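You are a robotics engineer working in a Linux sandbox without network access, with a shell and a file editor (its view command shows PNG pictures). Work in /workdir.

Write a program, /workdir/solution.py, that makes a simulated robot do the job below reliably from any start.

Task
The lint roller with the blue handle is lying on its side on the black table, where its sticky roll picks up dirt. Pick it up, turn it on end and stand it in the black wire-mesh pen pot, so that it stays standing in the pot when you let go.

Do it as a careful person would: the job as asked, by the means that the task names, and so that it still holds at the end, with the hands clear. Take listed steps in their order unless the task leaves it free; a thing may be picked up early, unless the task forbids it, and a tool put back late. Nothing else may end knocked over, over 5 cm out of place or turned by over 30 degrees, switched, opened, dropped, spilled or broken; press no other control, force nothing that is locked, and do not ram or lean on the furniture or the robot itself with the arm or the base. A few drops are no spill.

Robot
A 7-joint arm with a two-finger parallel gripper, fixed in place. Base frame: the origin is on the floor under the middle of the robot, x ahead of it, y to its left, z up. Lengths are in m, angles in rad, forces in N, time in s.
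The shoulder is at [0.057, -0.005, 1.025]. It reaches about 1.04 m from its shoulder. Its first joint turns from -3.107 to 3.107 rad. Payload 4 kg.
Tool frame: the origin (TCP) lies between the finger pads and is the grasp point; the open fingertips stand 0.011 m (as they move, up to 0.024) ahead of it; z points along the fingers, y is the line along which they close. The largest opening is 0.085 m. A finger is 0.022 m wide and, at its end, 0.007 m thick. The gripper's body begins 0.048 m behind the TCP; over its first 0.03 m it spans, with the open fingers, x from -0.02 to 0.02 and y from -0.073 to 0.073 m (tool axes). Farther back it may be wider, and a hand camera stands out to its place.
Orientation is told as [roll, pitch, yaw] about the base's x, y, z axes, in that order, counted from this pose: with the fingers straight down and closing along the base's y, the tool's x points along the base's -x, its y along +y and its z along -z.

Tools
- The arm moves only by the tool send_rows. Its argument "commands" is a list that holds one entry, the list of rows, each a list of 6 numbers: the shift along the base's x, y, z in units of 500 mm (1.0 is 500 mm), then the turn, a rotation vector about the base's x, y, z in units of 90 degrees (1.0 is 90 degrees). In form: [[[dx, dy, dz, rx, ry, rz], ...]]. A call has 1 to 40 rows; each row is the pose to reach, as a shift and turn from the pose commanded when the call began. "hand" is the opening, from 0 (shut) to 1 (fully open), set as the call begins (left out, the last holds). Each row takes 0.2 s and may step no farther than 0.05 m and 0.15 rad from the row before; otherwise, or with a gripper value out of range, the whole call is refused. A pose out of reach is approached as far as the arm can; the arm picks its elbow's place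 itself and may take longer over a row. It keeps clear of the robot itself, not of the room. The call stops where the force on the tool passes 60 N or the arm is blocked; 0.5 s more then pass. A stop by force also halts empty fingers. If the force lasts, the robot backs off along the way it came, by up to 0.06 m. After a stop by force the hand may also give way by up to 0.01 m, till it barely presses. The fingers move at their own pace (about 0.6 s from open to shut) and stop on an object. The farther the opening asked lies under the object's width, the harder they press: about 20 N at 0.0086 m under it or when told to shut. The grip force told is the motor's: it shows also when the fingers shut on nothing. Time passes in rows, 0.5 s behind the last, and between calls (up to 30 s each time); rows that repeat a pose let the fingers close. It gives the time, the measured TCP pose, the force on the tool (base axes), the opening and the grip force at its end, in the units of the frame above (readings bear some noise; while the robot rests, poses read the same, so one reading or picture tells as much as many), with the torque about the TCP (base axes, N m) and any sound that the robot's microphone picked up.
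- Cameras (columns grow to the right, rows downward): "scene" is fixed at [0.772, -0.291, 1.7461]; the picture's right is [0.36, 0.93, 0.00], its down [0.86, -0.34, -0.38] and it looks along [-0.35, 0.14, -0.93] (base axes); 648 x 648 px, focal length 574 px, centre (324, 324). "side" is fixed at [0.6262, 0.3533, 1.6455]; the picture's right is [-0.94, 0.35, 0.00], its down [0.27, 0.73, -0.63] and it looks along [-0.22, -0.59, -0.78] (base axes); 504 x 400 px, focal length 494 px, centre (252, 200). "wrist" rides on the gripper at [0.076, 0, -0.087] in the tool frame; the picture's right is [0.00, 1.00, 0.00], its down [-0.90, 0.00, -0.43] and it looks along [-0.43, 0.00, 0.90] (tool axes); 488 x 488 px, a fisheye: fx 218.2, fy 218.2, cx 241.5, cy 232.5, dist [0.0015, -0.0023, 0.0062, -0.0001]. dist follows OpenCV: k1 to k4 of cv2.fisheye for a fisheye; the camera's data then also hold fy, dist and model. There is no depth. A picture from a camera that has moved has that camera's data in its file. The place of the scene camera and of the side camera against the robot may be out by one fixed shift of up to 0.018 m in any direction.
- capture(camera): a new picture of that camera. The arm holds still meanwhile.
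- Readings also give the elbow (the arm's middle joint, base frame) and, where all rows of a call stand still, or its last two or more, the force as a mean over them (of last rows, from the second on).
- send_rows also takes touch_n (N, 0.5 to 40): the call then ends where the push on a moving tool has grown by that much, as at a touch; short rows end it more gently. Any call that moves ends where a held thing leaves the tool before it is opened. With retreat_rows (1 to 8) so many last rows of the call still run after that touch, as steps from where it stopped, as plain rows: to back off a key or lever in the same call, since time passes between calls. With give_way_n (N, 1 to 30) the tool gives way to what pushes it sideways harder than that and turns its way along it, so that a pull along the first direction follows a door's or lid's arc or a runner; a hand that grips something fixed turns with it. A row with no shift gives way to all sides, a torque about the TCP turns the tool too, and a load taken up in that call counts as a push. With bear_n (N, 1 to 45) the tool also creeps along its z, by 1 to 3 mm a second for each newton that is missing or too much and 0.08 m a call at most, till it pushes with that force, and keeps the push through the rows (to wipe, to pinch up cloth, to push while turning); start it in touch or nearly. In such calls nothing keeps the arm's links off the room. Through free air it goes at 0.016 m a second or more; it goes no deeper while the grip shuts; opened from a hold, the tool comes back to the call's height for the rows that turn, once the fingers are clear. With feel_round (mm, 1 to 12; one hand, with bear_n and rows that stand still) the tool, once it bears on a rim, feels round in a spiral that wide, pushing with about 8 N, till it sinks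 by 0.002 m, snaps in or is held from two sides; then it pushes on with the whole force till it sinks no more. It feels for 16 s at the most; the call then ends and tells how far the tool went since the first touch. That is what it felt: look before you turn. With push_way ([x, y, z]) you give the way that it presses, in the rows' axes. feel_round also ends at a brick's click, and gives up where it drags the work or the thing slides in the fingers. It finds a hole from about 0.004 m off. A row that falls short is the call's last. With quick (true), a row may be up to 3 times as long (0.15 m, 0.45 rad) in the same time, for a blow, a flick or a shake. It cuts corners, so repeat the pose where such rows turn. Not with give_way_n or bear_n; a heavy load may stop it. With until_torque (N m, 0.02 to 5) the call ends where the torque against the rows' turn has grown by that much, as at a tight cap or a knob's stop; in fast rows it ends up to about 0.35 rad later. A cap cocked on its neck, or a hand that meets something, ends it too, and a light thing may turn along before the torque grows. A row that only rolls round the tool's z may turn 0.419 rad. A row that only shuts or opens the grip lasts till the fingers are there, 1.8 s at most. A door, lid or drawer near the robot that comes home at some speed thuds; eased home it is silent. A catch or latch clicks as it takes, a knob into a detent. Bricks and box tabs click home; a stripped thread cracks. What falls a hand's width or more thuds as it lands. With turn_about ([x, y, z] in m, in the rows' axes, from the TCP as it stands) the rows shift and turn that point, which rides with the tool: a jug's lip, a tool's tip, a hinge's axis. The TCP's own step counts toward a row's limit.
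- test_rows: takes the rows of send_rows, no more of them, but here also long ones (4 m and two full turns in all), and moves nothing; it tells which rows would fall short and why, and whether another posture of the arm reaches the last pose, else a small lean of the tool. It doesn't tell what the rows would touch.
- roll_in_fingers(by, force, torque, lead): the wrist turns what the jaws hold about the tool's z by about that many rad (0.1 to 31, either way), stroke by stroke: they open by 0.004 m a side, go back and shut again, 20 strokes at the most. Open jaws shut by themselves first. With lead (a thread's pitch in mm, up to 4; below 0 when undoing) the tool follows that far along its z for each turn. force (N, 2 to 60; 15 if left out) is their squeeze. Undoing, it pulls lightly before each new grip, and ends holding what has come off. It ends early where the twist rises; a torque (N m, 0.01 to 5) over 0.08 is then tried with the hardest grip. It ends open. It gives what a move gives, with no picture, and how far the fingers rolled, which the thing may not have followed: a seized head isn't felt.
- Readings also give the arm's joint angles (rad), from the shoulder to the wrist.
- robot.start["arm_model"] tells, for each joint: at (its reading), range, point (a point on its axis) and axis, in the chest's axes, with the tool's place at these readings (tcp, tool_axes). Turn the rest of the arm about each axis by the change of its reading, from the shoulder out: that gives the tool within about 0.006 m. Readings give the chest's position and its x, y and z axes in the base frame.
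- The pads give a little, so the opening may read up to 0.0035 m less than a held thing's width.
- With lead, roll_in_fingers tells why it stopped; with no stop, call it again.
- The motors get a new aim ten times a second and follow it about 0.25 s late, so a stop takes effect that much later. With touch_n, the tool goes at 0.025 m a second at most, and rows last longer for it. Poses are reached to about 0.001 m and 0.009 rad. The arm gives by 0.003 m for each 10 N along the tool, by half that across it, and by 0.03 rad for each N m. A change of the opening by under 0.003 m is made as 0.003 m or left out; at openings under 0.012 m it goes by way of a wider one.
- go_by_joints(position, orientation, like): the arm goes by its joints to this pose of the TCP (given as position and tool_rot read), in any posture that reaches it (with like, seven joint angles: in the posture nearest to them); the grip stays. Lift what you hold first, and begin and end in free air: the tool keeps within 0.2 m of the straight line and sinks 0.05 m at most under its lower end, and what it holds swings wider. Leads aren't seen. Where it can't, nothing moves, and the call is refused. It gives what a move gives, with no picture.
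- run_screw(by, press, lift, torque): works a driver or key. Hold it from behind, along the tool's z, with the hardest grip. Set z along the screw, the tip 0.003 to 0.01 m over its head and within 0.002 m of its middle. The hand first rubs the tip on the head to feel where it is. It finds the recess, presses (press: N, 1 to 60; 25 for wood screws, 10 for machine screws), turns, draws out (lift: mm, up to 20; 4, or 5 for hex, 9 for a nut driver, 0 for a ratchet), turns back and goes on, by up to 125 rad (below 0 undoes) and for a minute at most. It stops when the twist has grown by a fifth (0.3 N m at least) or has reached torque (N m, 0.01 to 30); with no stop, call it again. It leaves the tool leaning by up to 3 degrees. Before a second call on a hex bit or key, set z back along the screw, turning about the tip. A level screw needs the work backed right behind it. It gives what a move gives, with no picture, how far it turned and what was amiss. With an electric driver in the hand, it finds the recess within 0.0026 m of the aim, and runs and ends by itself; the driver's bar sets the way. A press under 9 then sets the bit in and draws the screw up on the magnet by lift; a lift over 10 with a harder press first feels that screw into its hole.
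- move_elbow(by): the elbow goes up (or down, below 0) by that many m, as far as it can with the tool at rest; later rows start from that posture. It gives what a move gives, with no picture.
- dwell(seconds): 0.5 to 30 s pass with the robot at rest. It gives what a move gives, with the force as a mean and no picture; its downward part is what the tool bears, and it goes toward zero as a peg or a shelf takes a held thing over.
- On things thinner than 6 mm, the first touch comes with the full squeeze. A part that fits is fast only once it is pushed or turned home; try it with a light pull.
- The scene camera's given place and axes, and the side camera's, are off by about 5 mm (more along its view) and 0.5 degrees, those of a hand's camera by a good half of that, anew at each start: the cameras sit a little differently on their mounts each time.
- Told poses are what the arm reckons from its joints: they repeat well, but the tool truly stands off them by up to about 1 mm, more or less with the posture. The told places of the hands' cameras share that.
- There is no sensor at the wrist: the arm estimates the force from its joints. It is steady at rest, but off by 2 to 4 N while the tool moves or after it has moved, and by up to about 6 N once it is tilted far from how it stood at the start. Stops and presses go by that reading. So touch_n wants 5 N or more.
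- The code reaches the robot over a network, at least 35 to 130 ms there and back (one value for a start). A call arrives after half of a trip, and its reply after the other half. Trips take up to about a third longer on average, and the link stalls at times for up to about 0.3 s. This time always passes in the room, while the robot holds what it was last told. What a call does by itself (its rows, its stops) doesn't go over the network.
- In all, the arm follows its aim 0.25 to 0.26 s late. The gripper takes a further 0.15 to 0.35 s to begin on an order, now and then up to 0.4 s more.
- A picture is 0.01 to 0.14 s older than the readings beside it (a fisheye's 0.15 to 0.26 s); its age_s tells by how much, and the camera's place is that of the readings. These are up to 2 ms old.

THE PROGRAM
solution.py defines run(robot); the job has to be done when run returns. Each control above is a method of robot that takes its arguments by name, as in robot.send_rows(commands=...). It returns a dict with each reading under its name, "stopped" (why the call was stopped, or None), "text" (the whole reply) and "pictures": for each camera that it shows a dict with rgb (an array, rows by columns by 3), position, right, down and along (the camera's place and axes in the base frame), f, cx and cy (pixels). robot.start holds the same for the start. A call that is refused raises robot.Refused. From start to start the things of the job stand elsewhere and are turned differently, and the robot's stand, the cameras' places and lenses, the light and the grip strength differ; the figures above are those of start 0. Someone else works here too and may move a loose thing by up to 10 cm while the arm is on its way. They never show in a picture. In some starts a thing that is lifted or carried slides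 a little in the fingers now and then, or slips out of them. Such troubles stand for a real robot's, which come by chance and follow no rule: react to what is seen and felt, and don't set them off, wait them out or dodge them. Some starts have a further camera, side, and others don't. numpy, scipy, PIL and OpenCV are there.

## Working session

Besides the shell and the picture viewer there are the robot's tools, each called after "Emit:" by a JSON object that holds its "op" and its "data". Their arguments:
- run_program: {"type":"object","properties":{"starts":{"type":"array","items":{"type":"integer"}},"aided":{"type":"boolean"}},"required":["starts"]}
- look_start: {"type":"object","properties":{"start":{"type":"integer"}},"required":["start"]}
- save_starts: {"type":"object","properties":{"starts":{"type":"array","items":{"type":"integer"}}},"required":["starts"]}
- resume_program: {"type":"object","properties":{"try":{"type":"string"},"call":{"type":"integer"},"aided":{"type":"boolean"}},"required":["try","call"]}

Start 0 reads:
time_s: 0.0
position: [0.3616, -0.284, 1.1482]
tool_rot: [0.0, 0.0, 0.0]
ft_force: [0.0, 0.0, 0.0]
moment: [0.0, 0.0, 0.0]
grip_width: 0.0853
gripper_force: 0.1
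joint angles: [-0.515, 0.243, 0.339, 1.262, -0.08, 1.651, -2.306]
elbow: [0.1469, -0.056, 1.433]
chest position: [0.0, -0.0001, 1.0249]
chest axes: [[1.0, -0.0002, 0.0], [0.0002, 1.0, 0.0], [0.0, 0.0, 1.0]]
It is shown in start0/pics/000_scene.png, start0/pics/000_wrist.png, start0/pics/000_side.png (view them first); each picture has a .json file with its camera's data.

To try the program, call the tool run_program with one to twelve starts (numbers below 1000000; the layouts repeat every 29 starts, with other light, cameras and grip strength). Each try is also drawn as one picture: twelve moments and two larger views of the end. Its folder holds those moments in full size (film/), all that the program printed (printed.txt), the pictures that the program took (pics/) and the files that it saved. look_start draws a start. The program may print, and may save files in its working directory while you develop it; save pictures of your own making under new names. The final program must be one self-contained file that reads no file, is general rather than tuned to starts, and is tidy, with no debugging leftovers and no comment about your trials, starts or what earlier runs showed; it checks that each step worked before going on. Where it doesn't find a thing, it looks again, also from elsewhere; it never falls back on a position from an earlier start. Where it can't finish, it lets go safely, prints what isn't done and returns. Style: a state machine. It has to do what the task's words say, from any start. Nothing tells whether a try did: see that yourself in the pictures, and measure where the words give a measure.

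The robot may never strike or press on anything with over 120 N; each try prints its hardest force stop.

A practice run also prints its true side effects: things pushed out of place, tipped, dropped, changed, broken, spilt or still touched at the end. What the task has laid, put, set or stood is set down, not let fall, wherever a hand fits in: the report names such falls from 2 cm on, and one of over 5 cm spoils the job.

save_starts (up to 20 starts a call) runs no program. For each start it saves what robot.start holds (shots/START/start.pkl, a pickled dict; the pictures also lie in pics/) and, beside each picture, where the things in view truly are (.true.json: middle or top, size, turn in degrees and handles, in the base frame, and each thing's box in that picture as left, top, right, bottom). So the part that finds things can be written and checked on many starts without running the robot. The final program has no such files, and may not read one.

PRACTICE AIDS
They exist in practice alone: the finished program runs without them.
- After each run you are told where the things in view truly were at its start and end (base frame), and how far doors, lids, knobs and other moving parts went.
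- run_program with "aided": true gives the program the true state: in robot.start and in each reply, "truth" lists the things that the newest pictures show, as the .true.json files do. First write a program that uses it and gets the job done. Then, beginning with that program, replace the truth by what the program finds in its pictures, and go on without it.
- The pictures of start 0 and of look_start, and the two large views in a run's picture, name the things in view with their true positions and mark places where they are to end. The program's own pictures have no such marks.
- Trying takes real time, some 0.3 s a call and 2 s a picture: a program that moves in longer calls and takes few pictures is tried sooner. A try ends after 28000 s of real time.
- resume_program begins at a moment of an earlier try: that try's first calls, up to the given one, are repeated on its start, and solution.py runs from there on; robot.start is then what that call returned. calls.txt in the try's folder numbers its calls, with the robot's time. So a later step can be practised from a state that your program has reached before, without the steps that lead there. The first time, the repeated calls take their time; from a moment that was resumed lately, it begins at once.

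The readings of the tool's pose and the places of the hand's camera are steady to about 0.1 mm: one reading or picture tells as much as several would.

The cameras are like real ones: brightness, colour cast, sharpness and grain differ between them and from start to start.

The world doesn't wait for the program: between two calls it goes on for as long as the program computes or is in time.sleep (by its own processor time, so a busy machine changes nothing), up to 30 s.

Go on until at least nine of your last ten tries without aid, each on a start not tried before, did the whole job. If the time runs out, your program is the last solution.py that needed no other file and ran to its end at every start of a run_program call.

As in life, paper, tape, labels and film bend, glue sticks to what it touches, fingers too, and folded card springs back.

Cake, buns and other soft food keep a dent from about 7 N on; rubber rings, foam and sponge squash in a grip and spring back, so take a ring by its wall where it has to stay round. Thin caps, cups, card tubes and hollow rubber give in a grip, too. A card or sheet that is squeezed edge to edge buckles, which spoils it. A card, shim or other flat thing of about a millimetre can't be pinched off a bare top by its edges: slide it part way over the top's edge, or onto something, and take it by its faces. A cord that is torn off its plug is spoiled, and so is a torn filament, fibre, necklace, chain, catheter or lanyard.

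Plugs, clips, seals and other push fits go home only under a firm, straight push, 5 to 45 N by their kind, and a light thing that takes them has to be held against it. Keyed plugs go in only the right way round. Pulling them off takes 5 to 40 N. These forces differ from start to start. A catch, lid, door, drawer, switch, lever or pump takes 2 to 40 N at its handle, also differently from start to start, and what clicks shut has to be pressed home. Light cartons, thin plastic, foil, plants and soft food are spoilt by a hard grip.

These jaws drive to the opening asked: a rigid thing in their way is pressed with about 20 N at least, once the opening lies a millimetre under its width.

```bash
cd /workdir; ls -laR . | head -50; cat start0/pics/*.json; nproc; python3 -V
```

```text
.:
total 16
drwxr-xr-x  4 agent agent 4096 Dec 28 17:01 .
drwxr-xr-x 22 root  root  4096 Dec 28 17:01 ..
drwxr-xr-x  2 agent agent 4096 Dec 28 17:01 pics
drwxr-xr-x  3 agent agent 4096 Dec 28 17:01 start0

./pics:
total 8
drwxr-xr-x 2 agent agent 4096 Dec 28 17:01 .
drwxr-xr-x 4 agent agent 4096 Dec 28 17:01 ..

./start0:
total 12
drwxr-xr-x 3 agent agent 4096 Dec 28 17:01 .
drwxr-xr-x 4 agent agent 4096 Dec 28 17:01 ..
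drwxr-xr-x 2 agent agent 4096 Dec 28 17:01 pics

./start0/pics:
total 1088
drwxr-xr-x 2 agent agent   4096 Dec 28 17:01 .
drwxr-xr-x 3 agent agent   4096 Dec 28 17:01 ..
-rw-r--r-- 1 agent agent    194 Jan  1  1970 000_scene.json
-rw-r--r-- 1 agent agent 502463 Jan  1  1970 000_scene.png
-rw-r--r-- 1 agent agent    198 Jan  1  1970 000_side.json
-rw-r--r-- 1 agent agent 311174 Jan  1  1970 000_side.png
-rw-r--r-- 1 agent agent    272 Jan  1  1970 000_wrist.json
-rw-r--r-- 1 agent agent 275720 Jan  1  1970 000_wrist.png
{"position": [0.772, -0.291, 1.7461], "right": [0.3619, 0.9322, 0.0], "down": [0.8628, -0.335, -0.3787], "along": [-0.353, 0.1371, -0.9255], "f": 574.2, "cx": 324.0, "cy": 324.0, "age_s": 0.081}{"position": [0.6262, 0.3533, 1.6455], "right": [-0.9378, 0.3473, 0.0], "down": [0.2696, 0.7281, -0.6303], "along": [-0.2189, -0.5911, -0.7764], "f": 494.4, "cx": 252.0, "cy": 200.0, "age_s": 0.109}{"position": [0.2852, -0.2846, 1.2349], "right": [0.0008, 1.0, 0.0001], "down": [0.902, -0.0008, 0.4316], "along": [0.4316, -0.0003, -0.902], "f": 218.2, "cx": 241.5, "cy": 232.5, "fy": 218.2, "dist": [0.0015, -0.0023, 0.0062, -0.0001], "model": "fisheye", "age_s": 0.187}2
Python 3.13.15
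```

View /workdir/start0/pics/000_scene.png

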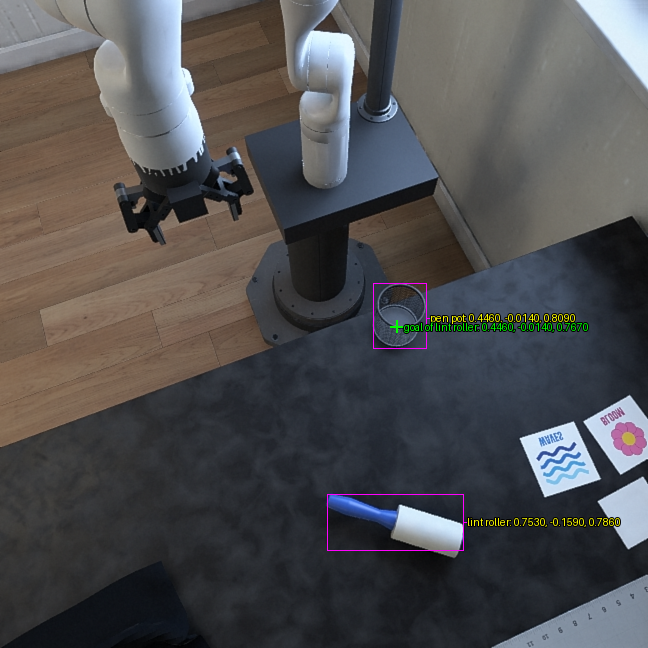

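View /workdir/start0/pics/000_wrist.png

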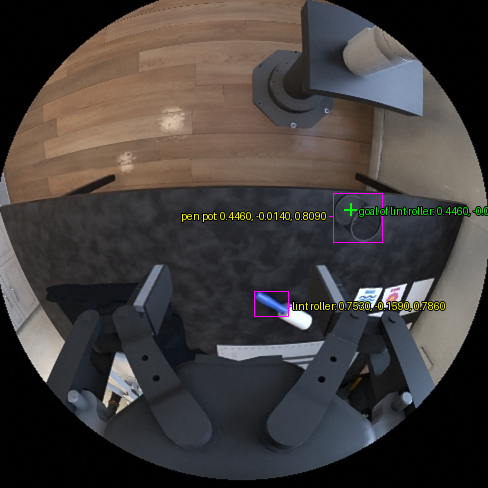

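View /workdir/start0/pics/000_side.png

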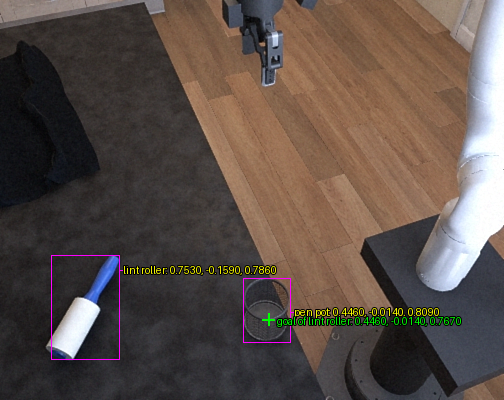

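Emit:
{"op": "save_starts", "data": {"starts": [0,1,2,3,4,5,6,7,8,9,10,11,12,13,14,15,16,17,18,19]}}

```text
shots/0: start.pkl, pics/000_scene.true.json, pics/000_wrist.true.json, pics/000_side.true.json
shots/1: start.pkl, pics/000_scene.true.json, pics/000_wrist.true.json, pics/000_side.true.json
shots/2: start.pkl, pics/000_scene.true.json, pics/000_wrist.true.json, pics/000_side.true.json
shots/3: start.pkl, pics/000_scene.true.json, pics/000_wrist.true.json, pics/000_side.true.json
shots/4: start.pkl, pics/000_scene.true.json, pics/000_wrist.true.json, pics/000_side.true.json
shots/5: start.pkl, pics/000_scene.true.json, pics/000_wrist.true.json, pics/000_side.true.json
shots/6: start.pkl, pics/000_scene.true.json, pics/000_wrist.true.json, pics/000_side.true.json
shots/7: start.pkl, pics/000_scene.true.json, pics/000_wrist.true.json, pics/000_side.true.json
shots/8: start.pkl, pics/000_scene.true.json, pics/000_wrist.true.json, pics/000_side.true.json
shots/9: start.pkl, pics/000_scene.true.json, pics/000_wrist.true.json, pics/000_side.true.json
shots/10: start.pkl, pics/000_scene.true.json, pics/000_wrist.true.json, pics/000_side.true.json
shots/11: start.pkl, pics/000_scene.true.json, pics/000_wrist.true.json, pics/000_side.true.json
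shots/12: start.pkl, pics/000_scene.true.json, pics/000_wrist.true.json, pics/000_side.true.json
shots/13: start.pkl, pics/000_scene.true.json, pics/000_wrist.true.json, pics/000_side.true.json
shots/14: start.pkl, pics/000_scene.true.json, pics/000_wrist.true.json, pics/000_side.true.json
shots/15: start.pkl, pics/000_scene.true.json, pics/000_wrist.true.json, pics/000_side.true.json
shots/16: start.pkl, pics/000_scene.true.json, pics/000_wrist.true.json, pics/000_side.true.json
shots/17: start.pkl, pics/000_scene.true.json, pics/000_wrist.true.json, pics/000_side.true.json
shots/18: start.pkl, pics/000_scene.true.json, pics/000_wrist.true.json, pics/000_side.true.json
shots/19: start.pkl, pics/000_scene.true.json, pics/000_wrist.true.json, pics/000_side.true.json
```

```bash
cd /workdir; ls -R shots/0; cat shots/0/pics/*.true.json; python3 -c "
import pickle,pprint
s=pickle.load(open('shots/0/start.pkl','rb'))
for k,v in s.items():
    if k=='pictures':
        for c,p in v.items(): print(c,{a:(b if a!='rgb' else b.shape) for a,b in p.items()})
    else: print(k); pprint.pprint(v)
"
```

```text
shots/0:
pics
start.pkl

shots/0/pics:
000_scene.json
000_scene.png
000_scene.true.json
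000_side.json
000_side.png
000_side.true.json
000_wrist.json
000_wrist.png
000_wrist.true.json
{"time_s": 0.0, "things": [{"name": "lint roller", "centre": [0.753, -0.159, 0.786], "size": [0.216, 0.029, 0.029], "yaw": 52.0, "tilt": 6, "foot_top_z": [0.77, 0.801], "handles": [[0.718, -0.203, 0.786]], "box": [327, 494, 463, 550]}, {"name": "pen pot", "centre": [0.446, -0.014, 0.809], "size": [0.08, 0.08, 0.098], "yaw": -127.0, "tilt": 0, "foot_top_z": [0.76, 0.858], "box": [373, 283, 426, 348]}]}{"time_s": 0.0, "things": [{"name": "lint roller", "centre": [0.753, -0.159, 0.786], "size": [0.216, 0.029, 0.029], "yaw": 52.0, "tilt": 6, "foot_top_z": [0.77, 0.801], "handles": [[0.718, -0.203, 0.786]], "box": [51, 255, 119, 359]}, {"name": "pen pot", "centre": [0.446, -0.014, 0.809], "size": [0.08, 0.08, 0.098], "yaw": -127.0, "tilt": 0, "foot_top_z": [0.76, 0.858], "box": [243, 278, 290, 342]}]}{"time_s": 0.0, "things": [{"name": "lint roller", "centre": [0.753, -0.159, 0.786], "size": [0.216, 0.029, 0.029], "yaw": 52.0, "tilt": 6, "foot_top_z": [0.77, 0.801], "handles": [[0.718, -0.203, 0.786]], "box": [254, 291, 288, 316]}, {"name": "pen pot", "centre": [0.446, -0.014, 0.809], "size": [0.08, 0.08, 0.098], "yaw": -127.0, "tilt": 0, "foot_top_z": [0.76, 0.858], "box": [333, 193, 382, 242]}]}stopped
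None
text
('time_s: 0.0\n'
 'position: [0.3616, -0.284, 1.1482]\n'
 'tool_rot: [0.0, 0.0, 0.0]\n'
 'ft_force: [0.0, 0.0, 0.0]\n'
 'moment: [0.0, 0.0, 0.0]\n'
 'grip_width: 0.0853\n'
 'gripper_force: 0.1\n'
 'joint angles: [-0.515, 0.243, 0.339, 1.262, -0.08, 1.651, -2.306]\n'
 'elbow: [0.1469, -0.056, 1.433]\n'
 'chest position: [0.0, -0.0001, 1.0249]\n'
 'chest axes: [[1.0, -0.0002, 0.0], [0.0002, 1.0, 0.0], [0.0, 0.0, 1.0]]')
time_s
0.0
position
[0.3616, -0.284, 1.1482]
tool_rot
[0.0, 0.0, 0.0]
ft_force
[0.0, 0.0, 0.0]
moment
[0.0, 0.0, 0.0]
grip_width
0.0853
gripper_force
0.1
joint angles
[-0.515, 0.243, 0.339, 1.262, -0.08, 1.651, -2.306]
elbow
[0.1469, -0.056, 1.433]
chest position
[0.0, -0.0001, 1.0249]
chest axes
[[1.0, -0.0002, 0.0], [0.0002, 1.0, 0.0], [0.0, 0.0, 1.0]]
scene {'position': array([ 0.772 , -0.291 ,  1.7461]), 'right': array([0.3619, 0.9322, 0.    ]), 'down': array([ 0.8628, -0.335 , -0.3787]), 'along': array([-0.353 ,  0.1371, -0.9255]), 'f': 574.2, 'cx': 324.0, 'cy': 324.0, 'age_s': 0.081, 'rgb': (648, 648, 3)}
wrist {'position': array([ 0.2852, -0.2846,  1.2349]), 'right': array([8.e-04, 1.e+00, 1.e-04]), 'down': array([ 9.020e-01, -8.000e-04,  4.316e-01]), 'along': array([ 4.316e-01, -3.000e-04, -9.020e-01]), 'f': 218.2, 'cx': 241.5, 'cy': 232.5, 'fy': 218.2, 'dist': array([ 0.0015, -0.0023,  0.0062, -0.0001]), 'model': 'fisheye', 'age_s': 0.187, 'rgb': (488, 488, 3)}
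side {'position': array([0.6262, 0.3533, 1.6455]), 'right': array([-0.9378,  0.3473,  0.    ]), 'down': array([ 0.2696,  0.7281, -0.6303]), 'along': array([-0.2189, -0.5911, -0.7764]), 'f': 494.4, 'cx': 252.0, 'cy': 200.0, 'age_s': 0.109, 'rgb': (400, 504, 3)}
arm_model
{'at': [-0.514, 0.24173, 0.33824, 1.26117, -0.07976, 1.65091, -2.30506],
 'axis': [[0.0, 0.0, 1.0],
          [0.4917, 0.8707, 0.0],
          [-0.2084, 0.1177, -0.9709],
          [0.7444, 0.663, -0.0794],
          [-0.6677, 0.74, -0.0808],
          [0.7424, 0.6699, 0.0001],
          [-0.0006, 0.0005, 1.0]],
 'point': [[0.06, 0.0, -0.1284],
           [0.0574, -0.0047, 0.0],
           [0.0981, -0.035, 0.2043],
           [0.1467, -0.0555, 0.408],
           [0.2906, -0.2055, 0.4244],
           [0.3615, -0.2838, 0.4329],
           [0.3617, -0.2838, 0.2655]],
 'range': [[-3.05433, 3.05433],
           [-2.19911, 2.19911],
           [-3.05433, 3.05433],
           [0.03491, 2.53073],
           [-3.05433, 3.05433],
           [-2.04204, 2.04204],
           [-3.05433, 3.05433]],
 'slides': [False, False, False, False, False, False, False],
 'tcp': [0.3618, -0.2839, 0.1234],
 'tool_axes': [[-1.0, 0.0002, -0.0006],
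               [0.0002, 1.0, -0.0005],
               [0.0006, -0.0005, -1.0]]}
```

Emit:
{"op": "save_starts", "data": {"starts": [20,21,22,23,24,25,26,27,28,29,30,31,32,33,34,35,36,37,38,39]}}

```text
shots/20: start.pkl, pics/000_scene.true.json, pics/000_wrist.true.json, pics/000_side.true.json
shots/21: start.pkl, pics/000_scene.true.json, pics/000_wrist.true.json, pics/000_side.true.json
shots/22: start.pkl, pics/000_scene.true.json, pics/000_wrist.true.json, pics/000_side.true.json
shots/23: start.pkl, pics/000_scene.true.json, pics/000_wrist.true.json, pics/000_side.true.json
shots/24: start.pkl, pics/000_scene.true.json, pics/000_wrist.true.json, pics/000_side.true.json
shots/25: start.pkl, pics/000_scene.true.json, pics/000_wrist.true.json, pics/000_side.true.json
shots/26: start.pkl, pics/000_scene.true.json, pics/000_wrist.true.json, pics/000_side.true.json
shots/27: start.pkl, pics/000_scene.true.json, pics/000_wrist.true.json, pics/000_side.true.json
shots/28: start.pkl, pics/000_scene.true.json, pics/000_wrist.true.json, pics/000_side.true.json
shots/29: start.pkl, pics/000_scene.true.json, pics/000_wrist.true.json, pics/000_side.true.json
shots/30: start.pkl, pics/000_scene.true.json, pics/000_wrist.true.json, pics/000_side.true.json
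shots/31: start.pkl, pics/000_scene.true.json, pics/000_wrist.true.json, pics/000_side.true.json
shots/32: start.pkl, pics/000_scene.true.json, pics/000_wrist.true.json, pics/000_side.true.json
shots/33: start.pkl, pics/000_scene.true.json, pics/000_wrist.true.json, pics/000_side.true.json
shots/34: start.pkl, pics/000_scene.true.json, pics/000_wrist.true.json, pics/000_side.true.json
shots/35: start.pkl, pics/000_scene.true.json, pics/000_wrist.true.json, pics/000_side.true.json
shots/36: start.pkl, pics/000_scene.true.json, pics/000_wrist.true.json, pics/000_side.true.json
shots/37: start.pkl, pics/000_scene.true.json, pics/000_wrist.true.json, pics/000_side.true.json
shots/38: start.pkl, pics/000_scene.true.json, pics/000_wrist.true.json, pics/000_side.true.json
shots/39: start.pkl, pics/000_scene.true.json, pics/000_wrist.true.json, pics/000_side.true.json
```

```bash
cd /workdir; cat > summ.py <<'E'
import pickle,json,glob,os,numpy as np,cv2
ids=sorted(int(x) for x in os.listdir('shots'))
for i in ids:
    s=pickle.load(open(f'shots/{i}/start.pkl','rb'))
    th={}
    for f in glob.glob(f'shots/{i}/pics/*.true.json'):
        for t in json.load(open(f))['things']: th[t['name']]=t
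    r=th.get('lint roller');p=th.get('pen pot')
    print(i,list(s['pictures']),s['position'],s['tool_rot'],s['chest position'][2], set(th)-{'lint roller','pen pot'})
    print('    R',r['centre'],r['size'],r['yaw'],r['tilt'],r['foot_top_z'],r['handles'],' P',p['centre'],p['size'],p['foot_top_z'])
E
python3 summ.py
```

```text
0 ['scene', 'wrist', 'side'] [0.3616, -0.284, 1.1482] [0.0, 0.0, 0.0] 1.0249 set()
    R [0.753, -0.159, 0.786] [0.216, 0.029, 0.029] 52.0 6 [0.77, 0.801] [[0.718, -0.203, 0.786]]  P [0.446, -0.014, 0.809] [0.08, 0.08, 0.098] [0.76, 0.858]
1 ['scene', 'wrist', 'side'] [-0.0862, -0.3657, 1.0798] [0.002, -0.002, 0.002] 1.0249 set()
    R [-0.041, -0.753, 0.786] [0.216, 0.029, 0.029] -167.0 84 [0.77, 0.801] [[0.013, -0.741, 0.786]]  P [0.201, -0.471, 0.809] [0.08, 0.08, 0.098] [0.76, 0.858]
2 ['scene', 'wrist', 'side'] [0.4351, -0.1028, 1.1145] [0.0, 0.0, -0.002] 1.0249 set()
    R [0.796, -0.168, 0.786] [0.216, 0.029, 0.029] 126.0 6 [0.77, 0.801] [[0.829, -0.213, 0.786]]  P [0.614, 0.098, 0.809] [0.08, 0.08, 0.098] [0.76, 0.858]
3 ['scene', 'wrist', 'side'] [0.1931, 0.3226, 1.1727] [0.0, 0.0, 0.002] 1.0249 set()
    R [0.718, 0.111, 0.786] [0.216, 0.029, 0.029] 116.0 6 [0.77, 0.801] [[0.743, 0.061, 0.786]]  P [0.299, 0.227, 0.809] [0.08, 0.08, 0.098] [0.76, 0.858]
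4 ['scene', 'wrist', 'side'] [0.4239, -0.1784, 1.1167] [0.0, 0.0, -0.001] 1.0249 set()
    R [0.82, 0.087, 0.786] [0.216, 0.029, 0.029] 104.0 6 [0.769, 0.802] [[0.833, 0.033, 0.785]]  P [0.639, -0.111, 0.809] [0.08, 0.08, 0.098] [0.76, 0.858]
5 ['scene', 'wrist', 'side'] [0.3829, 0.1836, 1.152] [-0.002, -0.002, 0.004] 1.0248 set()
    R [0.894, 0.125, 0.786] [0.216, 0.029, 0.029] -137.0 6 [0.77, 0.801] [[0.936, 0.163, 0.786]]  P [0.641, -0.075, 0.809] [0.08, 0.08, 0.098] [0.76, 0.858]
6 ['scene', 'wrist', 'side'] [0.354, 0.1264, 1.1429] [0.0, 0.0, 0.0] 1.0247 set()
    R [0.765, 0.021, 0.786] [0.216, 0.029, 0.029] 74.0 6 [0.77, 0.801] [[0.75, -0.033, 0.786]]  P [0.592, -0.138, 0.809] [0.08, 0.08, 0.098] [0.76, 0.858]
7 ['scene', 'wrist', 'side'] [0.3288, -0.2592, 1.1095] [0.0, 0.0, 0.0] 1.0248 set()
    R [0.865, -0.084, 0.786] [0.216, 0.029, 0.029] 91.0 6 [0.77, 0.801] [[0.867, -0.14, 0.786]]  P [0.475, -0.084, 0.809] [0.08, 0.08, 0.098] [0.76, 0.858]
8 ['scene', 'wrist', 'side'] [0.4478, -0.2491, 1.0802] [-0.002, -0.002, 0.0] 1.0248 set()
    R [0.865, -0.065, 0.786] [0.216, 0.029, 0.029] -103.0 6 [0.77, 0.801] [[0.877, -0.011, 0.786]]  P [0.65, -0.174, 0.809] [0.08, 0.08, 0.098] [0.76, 0.858]
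9 ['scene', 'wrist', 'side'] [0.2593, -0.2729, 1.141] [0.0, 0.0, 0.0] 1.0249 set()
    R [0.755, -0.216, 0.786] [0.216, 0.029, 0.029] 28.0 6 [0.77, 0.801] [[0.706, -0.243, 0.786]]  P [0.543, -0.083, 0.809] [0.08, 0.08, 0.098] [0.76, 0.858]
10 ['scene', 'wrist', 'side'] [0.3889, 0.2451, 1.1079] [0.002, -0.001, 0.0] 1.0248 {'sticky roll'}
    R [0.692, 0.11, 0.786] [0.216, 0.029, 0.029] 139.0 6 [0.77, 0.801] [[0.734, 0.073, 0.786]]  P [0.461, -0.099, 0.809] [0.08, 0.08, 0.098] [0.76, 0.858]
11 ['scene', 'wrist', 'side'] [0.4595, -0.0242, 1.1089] [0.0, -0.002, 0.0] 1.0249 set()
    R [0.851, 0.014, 0.786] [0.216, 0.029, 0.029] -129.0 6 [0.77, 0.801] [[0.886, 0.058, 0.786]]  P [0.526, -0.065, 0.809] [0.08, 0.08, 0.098] [0.76, 0.858]
12 ['scene', 'wrist', 'side'] [0.2763, 0.2551, 1.143] [0.0, 0.0, 0.0] 1.0248 set()
    R [0.76, -0.093, 0.786] [0.216, 0.029, 0.029] -147.0 6 [0.77, 0.801] [[0.806, -0.062, 0.786]]  P [0.595, 0.03, 0.809] [0.08, 0.08, 0.098] [0.76, 0.858]
13 ['scene', 'wrist', 'side'] [0.4288, 0.1664, 1.1741] [0.0, 0.0, -0.002] 1.0247 set()
    R [0.885, 0.154, 0.786] [0.216, 0.029, 0.029] 42.0 6 [0.77, 0.801] [[0.843, 0.117, 0.786]]  P [0.652, 0.118, 0.809] [0.08, 0.08, 0.098] [0.76, 0.858]
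14 ['scene', 'wrist', 'side'] [0.448, -0.1252, 1.114] [0.0, 0.0, 0.0] 1.0249 set()
    R [0.762, -0.159, 0.786] [0.216, 0.029, 0.029] 24.0 6 [0.77, 0.801] [[0.711, -0.183, 0.786]]  P [0.449, -0.119, 0.809] [0.08, 0.08, 0.098] [0.76, 0.858]
15 ['scene', 'wrist', 'side'] [0.3767, 0.2787, 1.1227] [0.0, 0.002, -0.005] 1.0248 {'wave transfer'}
    R [0.715, 0.214, 0.786] [0.216, 0.029, 0.029] 75.0 6 [0.77, 0.801] [[0.701, 0.16, 0.786]]  P [0.263, 0.228, 0.809] [0.08, 0.08, 0.098] [0.76, 0.858]
16 ['scene', 'wrist', 'side'] [0.4596, 0.0096, 1.0778] [-0.001, 0.0, -0.002] 1.0248 {'sticky roll'}
    R [0.776, 0.04, 0.786] [0.216, 0.029, 0.029] 179.0 6 [0.77, 0.801] [[0.832, 0.04, 0.786]]  P [0.605, 0.188, 0.809] [0.08, 0.08, 0.098] [0.76, 0.858]
17 ['scene', 'wrist', 'side'] [0.41, 0.0944, 1.1187] [0.0, 0.0, 0.0] 1.0247 set()
    R [0.687, -0.063, 0.786] [0.216, 0.029, 0.029] -92.0 6 [0.77, 0.801] [[0.689, -0.007, 0.786]]  P [0.478, -0.008, 0.809] [0.08, 0.08, 0.098] [0.76, 0.858]
18 ['scene', 'wrist', 'side'] [0.4565, 0.0683, 1.0922] [0.003, 0.0, -0.002] 1.0247 set()
    R [0.765, -0.158, 0.786] [0.216, 0.029, 0.029] 73.0 6 [0.77, 0.801] [[0.749, -0.212, 0.786]]  P [0.508, -0.029, 0.809] [0.08, 0.08, 0.098] [0.76, 0.858]
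19 ['scene', 'wrist', 'side'] [0.3718, -0.2561, 1.15] [0.0, 0.0, 0.0] 1.025 set()
    R [0.712, -0.289, 0.786] [0.216, 0.029, 0.029] -149.0 6 [0.77, 0.801] [[0.76, -0.26, 0.786]]  P [0.551, -0.047, 0.809] [0.08, 0.08, 0.098] [0.76, 0.858]
20 ['scene', 'wrist', 'side'] [0.4222, 0.1823, 1.0984] [0.0, -0.002, 0.0] 1.0248 set()
    R [0.859, -0.053, 0.786] [0.216, 0.029, 0.029] 131.0 6 [0.77, 0.801] [[0.896, -0.095, 0.786]]  P [0.681, -0.099, 0.809] [0.08, 0.08, 0.098] [0.76, 0.858]
21 ['scene', 'wrist', 'side'] [0.3713, -0.0602, 1.1576] [0.0, 0.0, 0.0] 1.0248 set()
    R [0.733, -0.159, 0.786] [0.216, 0.029, 0.029] 145.0 6 [0.77, 0.801] [[0.779, -0.191, 0.786]]  P [0.483, -0.066, 0.809] [0.08, 0.08, 0.098] [0.76, 0.858]
22 ['scene', 'wrist', 'side'] [0.3724, -0.0583, 1.1773] [0.0, -0.002, -0.002] 1.0248 set()
    R [0.859, -0.119, 0.786] [0.216, 0.029, 0.029] -105.0 6 [0.77, 0.801] [[0.873, -0.064, 0.786]]  P [0.591, -0.022, 0.809] [0.08, 0.08, 0.098] [0.76, 0.858]
23 ['scene', 'wrist', 'side'] [0.3596, -0.2732, 1.1748] [0.0, 0.0, 0.0] 1.0247 set()
    R [0.774, -0.059, 0.786] [0.216, 0.029, 0.029] 18.0 6 [0.77, 0.801] [[0.72, -0.076, 0.786]]  P [0.702, 0.212, 0.809] [0.08, 0.08, 0.098] [0.76, 0.858]
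24 ['scene', 'wrist', 'side'] [0.4195, -0.0272, 1.1528] [0.0, -0.002, -0.002] 1.0248 {'sticky roll'}
    R [0.604, 0.125, 0.786] [0.216, 0.029, 0.029] 180.0 6 [0.77, 0.801] [[0.66, 0.125, 0.786]]  P [0.432, 0.086, 0.809] [0.08, 0.08, 0.098] [0.76, 0.858]
25 ['scene', 'wrist', 'side'] [0.3488, -0.1415, 1.1763] [0.0, 0.0, 0.0] 1.0246 set()
    R [0.739, 0.043, 0.786] [0.216, 0.029, 0.029] 97.0 6 [0.769, 0.802] [[0.746, -0.013, 0.785]]  P [0.51, 0.135, 0.809] [0.08, 0.08, 0.098] [0.76, 0.858]
26 ['scene', 'wrist', 'side'] [0.4554, 0.0697, 1.0991] [0.0, -0.002, -0.002] 1.025 set()
    R [0.794, 0.065, 0.786] [0.216, 0.029, 0.029] 3.0 6 [0.77, 0.801] [[0.738, 0.062, 0.786]]  P [0.58, -0.113, 0.809] [0.08, 0.08, 0.098] [0.76, 0.858]
27 ['scene', 'wrist', 'side'] [0.3837, 0.2673, 1.085] [0.0, 0.002, 0.0] 1.0247 set()
    R [0.74, -0.182, 0.786] [0.216, 0.029, 0.029] -89.0 6 [0.77, 0.801] [[0.739, -0.126, 0.786]]  P [0.639, -0.092, 0.809] [0.08, 0.08, 0.098] [0.76, 0.858]
28 ['scene', 'wrist', 'side'] [0.3607, -0.1059, 1.1467] [0.0, 0.0, 0.0] 1.0247 set()
    R [0.796, -0.184, 0.786] [0.216, 0.029, 0.029] 136.0 6 [0.77, 0.801] [[0.836, -0.223, 0.786]]  P [0.55, -0.031, 0.809] [0.08, 0.08, 0.098] [0.76, 0.858]
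29 ['scene', 'wrist', 'side'] [0.276, -0.2561, 1.1567] [0.0, 0.0, 0.0] 1.0248 set()
    R [0.753, -0.159, 0.786] [0.216, 0.029, 0.029] 52.0 6 [0.77, 0.801] [[0.718, -0.203, 0.786]]  P [0.446, -0.014, 0.809] [0.08, 0.08, 0.098] [0.76, 0.858]
30 ['scene', 'wrist', 'side'] [0.1668, -0.3374, 1.1202] [0.0, 0.0, 0.0] 1.0247 set()
    R [-0.041, -0.753, 0.786] [0.216, 0.029, 0.029] -167.0 84 [0.77, 0.801] [[0.013, -0.741, 0.786]]  P [0.201, -0.471, 0.809] [0.08, 0.08, 0.098] [0.76, 0.858]
31 ['scene', 'wrist', 'side'] [0.3984, 0.2048, 1.0951] [0.0, 0.0, 0.0] 1.0249 set()
    R [0.796, -0.168, 0.786] [0.216, 0.029, 0.029] 126.0 6 [0.77, 0.801] [[0.829, -0.213, 0.786]]  P [0.614, 0.098, 0.809] [0.08, 0.08, 0.098] [0.76, 0.858]
32 ['scene', 'wrist', 'side'] [0.4123, -0.204, 1.1013] [0.0, 0.0, 0.0] 1.0248 set()
    R [0.718, 0.111, 0.786] [0.216, 0.029, 0.029] 116.0 6 [0.77, 0.801] [[0.743, 0.061, 0.786]]  P [0.299, 0.227, 0.809] [0.08, 0.08, 0.098] [0.76, 0.858]
33 ['scene', 'wrist', 'side'] [0.425, -0.0489, 1.0928] [0.0, 0.0, 0.002] 1.0249 set()
    R [0.82, 0.087, 0.786] [0.216, 0.029, 0.029] 104.0 6 [0.769, 0.802] [[0.833, 0.033, 0.785]]  P [0.639, -0.111, 0.809] [0.08, 0.08, 0.098] [0.76, 0.858]
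34 ['scene', 'wrist', 'side'] [0.3723, 0.0548, 1.1618] [0.0, 0.0, 0.0] 1.0249 set()
    R [0.894, 0.125, 0.786] [0.216, 0.029, 0.029] -137.0 6 [0.77, 0.801] [[0.936, 0.163, 0.786]]  P [0.641, -0.075, 0.809] [0.08, 0.08, 0.098] [0.76, 0.858]
35 ['scene', 'wrist', 'side'] [0.4231, -0.1799, 1.0747] [0.0, 0.0, 0.0] 1.0249 set()
    R [0.765, 0.021, 0.786] [0.216, 0.029, 0.029] 74.0 6 [0.77, 0.801] [[0.75, -0.033, 0.786]]  P [0.592, -0.138, 0.809] [0.08, 0.08, 0.098] [0.76, 0.858]
36 ['scene', 'wrist', 'side'] [0.4539, -0.0753, 1.0754] [0.0, 0.0, 0.0] 1.0249 set()
    R [0.865, -0.084, 0.786] [0.216, 0.029, 0.029] 91.0 6 [0.77, 0.801] [[0.867, -0.14, 0.786]]  P [0.475, -0.084, 0.809] [0.08, 0.08, 0.098] [0.76, 0.858]
37 ['scene', 'wrist', 'side'] [0.4352, 0.1479, 1.1713] [0.0, 0.0, 0.0] 1.0247 set()
    R [0.865, -0.066, 0.786] [0.216, 0.029, 0.029] -103.0 6 [0.77, 0.801] [[0.877, -0.011, 0.786]]  P [0.65, -0.174, 0.809] [0.08, 0.08, 0.098] [0.76, 0.858]
38 ['scene', 'wrist', 'side'] [0.4249, -0.1761, 1.1059] [-0.002, 0.0, 0.0] 1.0249 set()
    R [0.755, -0.216, 0.786] [0.216, 0.029, 0.029] 28.0 6 [0.77, 0.801] [[0.706, -0.243, 0.786]]  P [0.543, -0.083, 0.809] [0.08, 0.08, 0.098] [0.76, 0.858]
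39 ['scene', 'wrist', 'side'] [0.4797, 0.2559, 1.075] [0.004, 0.0, 0.0] 1.0248 {'flower transfer', 'sticky roll', 'wave transfer'}
    R [0.692, 0.11, 0.786] [0.216, 0.029, 0.029] 139.0 6 [0.77, 0.801] [[0.734, 0.073, 0.786]]  P [0.461, -0.099, 0.809] [0.08, 0.08, 0.098] [0.76, 0.858]
```

```bash
cd /workdir; cat > mont.py <<'E'
import pickle,sys,numpy as np,cv2
cam=sys.argv[1]; ids=range(int(sys.argv[2]),int(sys.argv[3])); 
ims=[]
for i in ids:
    s=pickle.load(open(f'shots/{i}/start.pkl','rb'))
    if cam not in s['pictures']: continue
    im=s['pictures'][cam]['rgb'][:,:,::-1].copy()
    im=cv2.resize(im,(480,480),interpolation=cv2.INTER_AREA)
    cv2.putText(im,str(i),(5,25),0,0.9,(0,255,255),2)
    ims.append(im)
while len(ims)%4: ims.append(np.zeros_like(ims[0]))
cv2.imwrite(sys.argv[4],np.vstack([np.hstack(ims[k:k+4]) for k in range(0,len(ims),4)]))
E
mkdir -p v; python3 mont.py scene 0 16 v/a.png; python3 mont.py scene 16 32 v/b.png; python3 mont.py wrist 0 16 v/c.png; python3 mont.py side 0 16 v/d.png; grep -h -o '{"name": "sticky roll[^}]*}' shots/*/pics/*.true.json;  grep -h -o '{"name": "[a-z]* transfer[^}]*}' shots/*/pics/*.true.json
```

```text
{"name": "sticky roll", "centre": [0.651, 0.145, 0.786], "moves": "turns", "axis": [-0.75, 0.66, 0.0], "pivot": [0.651, 0.145, 0.786], "now": 0.0, "shut_open": [0.0, 360.0], "box": [463, 367, 519, 445]}
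{"name": "sticky roll", "centre": [0.651, 0.145, 0.786], "moves": "turns", "axis": [-0.75, 0.66, 0.0], "pivot": [0.651, 0.145, 0.786], "now": 0.0, "shut_open": [0.0, 360.0], "box": [263, 172, 305, 197]}
{"name": "sticky roll", "centre": [0.651, 0.145, 0.786], "moves": "turns", "axis": [-0.75, 0.66, 0.0], "pivot": [0.651, 0.145, 0.786], "now": 0.0, "shut_open": [0.0, 360.0], "box": [182, 264, 223, 304]}
{"name": "sticky roll", "centre": [0.722, 0.041, 0.786], "moves": "turns", "axis": [-1.0, 0.02, 0.0], "pivot": [0.722, 0.041, 0.786], "now": 0.0, "shut_open": [0.0, 360.0], "box": [163, 399, 257, 505]}
{"name": "sticky roll", "centre": [0.722, 0.041, 0.786], "moves": "turns", "axis": [-1.0, 0.02, 0.0], "pivot": [0.722, 0.041, 0.786], "now": 0.0, "shut_open": [0.0, 360.0], "box": [164, 202, 223, 253]}
{"name": "sticky roll", "centre": [0.722, 0.041, 0.786], "moves": "turns", "axis": [-1.0, 0.02, 0.0], "pivot": [0.722, 0.041, 0.786], "now": 0.0, "shut_open": [0.0, 360.0], "box": [243, 271, 267, 317]}
{"name": "sticky roll", "centre": [0.55, 0.125, 0.786], "moves": "turns", "axis": [-1.0, 0.0, 0.0], "pivot": [0.55, 0.125, 0.786], "now": 0.0, "shut_open": [0.0, 360.0], "box": [307, 425, 371, 512]}
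{"name": "sticky roll", "centre": [0.55, 0.125, 0.786], "moves": "turns", "axis": [-1.0, 0.0, 0.0], "pivot": [0.55, 0.125, 0.786], "now": 0.0, "shut_open": [0.0, 360.0], "box": [287, 269, 357, 324]}
{"name": "sticky roll", "centre": [0.55, 0.125, 0.786], "moves": "turns", "axis": [-1.0, 0.0, 0.0], "pivot": [0.55, 0.125, 0.786], "now": 0.0, "shut_open": [0.0, 360.0], "box": [293, 206, 320, 253]}
{"name": "sticky roll", "centre": [0.651, 0.145, 0.786], "moves": "turns", "axis": [-0.75, 0.66, 0.0], "pivot": [0.651, 0.145, 0.786], "now": 0.0, "shut_open": [0.0, 360.0], "box": [430, 413, 493, 498]}
{"name": "sticky roll", "centre": [0.651, 0.145, 0.786], "moves": "turns", "axis": [-0.75, 0.66, 0.0], "pivot": [0.651, 0.145, 0.786], "now": 0.0, "shut_open": [0.0, 360.0], "box": [313, 195, 373, 234]}
{"name": "sticky roll", "centre": [0.651, 0.145, 0.786], "moves": "turns", "axis": [-0.75, 0.66, 0.0], "pivot": [0.651, 0.145, 0.786], "now": 0.0, "shut_open": [0.0, 360.0], "box": [165, 237, 213, 288]}
{"name": "wave transfer", "centre": [0.565, 0.345, 0.76], "corners": [[0.619, 0.39, 0.76], [0.52, 0.399, 0.76], [0.511, 0.299, 0.76], [0.611, 0.291, 0.76]], "top_z": 0.76, "own_corners": [[0.52, 0.399, 0.76], [0.511, 0.299, 0.76], [0.611, 0.291, 0.76], [0.619, 0.39, 0.76]], "lies_open": 1.0, "box": [431, 340, 520, 423]}
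{"name": "wave transfer", "centre": [0.565, 0.345, 0.76], "corners": [[0.619, 0.39, 0.76], [0.52, 0.399, 0.76], [0.511, 0.299, 0.76], [0.611, 0.291, 0.76]], "top_z": 0.76, "own_corners": [[0.52, 0.399, 0.76], [0.511, 0.299, 0.76], [0.611, 0.291, 0.76], [0.619, 0.39, 0.76]], "lies_open": 1.0, "box": [298, 221, 350, 251]}
{"name": "wave transfer", "centre": [0.565, 0.345, 0.76], "corners": [[0.619, 0.39, 0.76], [0.52, 0.399, 0.76], [0.511, 0.299, 0.76], [0.611, 0.291, 0.76]], "top_z": 0.76, "own_corners": [[0.52, 0.399, 0.76], [0.511, 0.299, 0.76], [0.611, 0.291, 0.76], [0.619, 0.39, 0.76]], "lies_open": 1.0, "box": [245, 231, 292, 271]}
{"name": "flower transfer", "centre": [0.77, 0.27, 0.76], "corners": [[0.825, 0.225, 0.76], [0.815, 0.325, 0.76], [0.715, 0.314, 0.76], [0.726, 0.215, 0.76]], "top_z": 0.76, "own_corners": [[0.715, 0.314, 0.76], [0.726, 0.215, 0.76], [0.825, 0.225, 0.76], [0.815, 0.325, 0.76]], "lies_open": 1.0, "box": [525, 466, 626, 567]}
{"name": "wave transfer", "centre": [0.765, 0.145, 0.76], "corners": [[0.819, 0.19, 0.76], [0.72, 0.199, 0.76], [0.711, 0.099, 0.76], [0.81, 0.091, 0.76]], "top_z": 0.76, "own_corners": [[0.72, 0.199, 0.76], [0.711, 0.099, 0.76], [0.81, 0.091, 0.76], [0.819, 0.19, 0.76]], "lies_open": 1.0, "box": [444, 494, 534, 588]}
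{"name": "flower transfer", "centre": [0.77, 0.27, 0.76], "corners": [[0.825, 0.225, 0.76], [0.815, 0.325, 0.76], [0.715, 0.314, 0.76], [0.726, 0.215, 0.76]], "top_z": 0.76, "own_corners": [[0.715, 0.314, 0.76], [0.726, 0.215, 0.76], [0.825, 0.225, 0.76], [0.815, 0.325, 0.76]], "lies_open": 1.0, "box": [332, 161, 398, 197]}
{"name": "wave transfer", "centre": [0.765, 0.145, 0.76], "corners": [[0.819, 0.19, 0.76], [0.72, 0.199, 0.76], [0.711, 0.099, 0.76], [0.81, 0.091, 0.76]], "top_z": 0.76, "own_corners": [[0.72, 0.199, 0.76], [0.711, 0.099, 0.76], [0.81, 0.091, 0.76], [0.819, 0.19, 0.76]], "lies_open": 1.0, "box": [361, 194, 431, 233]}
{"name": "flower transfer", "centre": [0.77, 0.27, 0.76], "corners": [[0.825, 0.225, 0.76], [0.815, 0.325, 0.76], [0.715, 0.314, 0.76], [0.726, 0.215, 0.76]], "top_z": 0.76, "own_corners": [[0.715, 0.314, 0.76], [0.726, 0.215, 0.76], [0.825, 0.225, 0.76], [0.815, 0.325, 0.76]], "lies_open": 1.0, "box": [224, 280, 269, 313]}
{"name": "wave transfer", "centre": [0.765, 0.145, 0.76], "corners": [[0.819, 0.19, 0.76], [0.72, 0.199, 0.76], [0.711, 0.099, 0.76], [0.81, 0.091, 0.76]], "top_z": 0.76, "own_corners": [[0.72, 0.199, 0.76], [0.711, 0.099, 0.76], [0.81, 0.091, 0.76], [0.819, 0.19, 0.76]], "lies_open": 1.0, "box": [175, 279, 218, 311]}
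```

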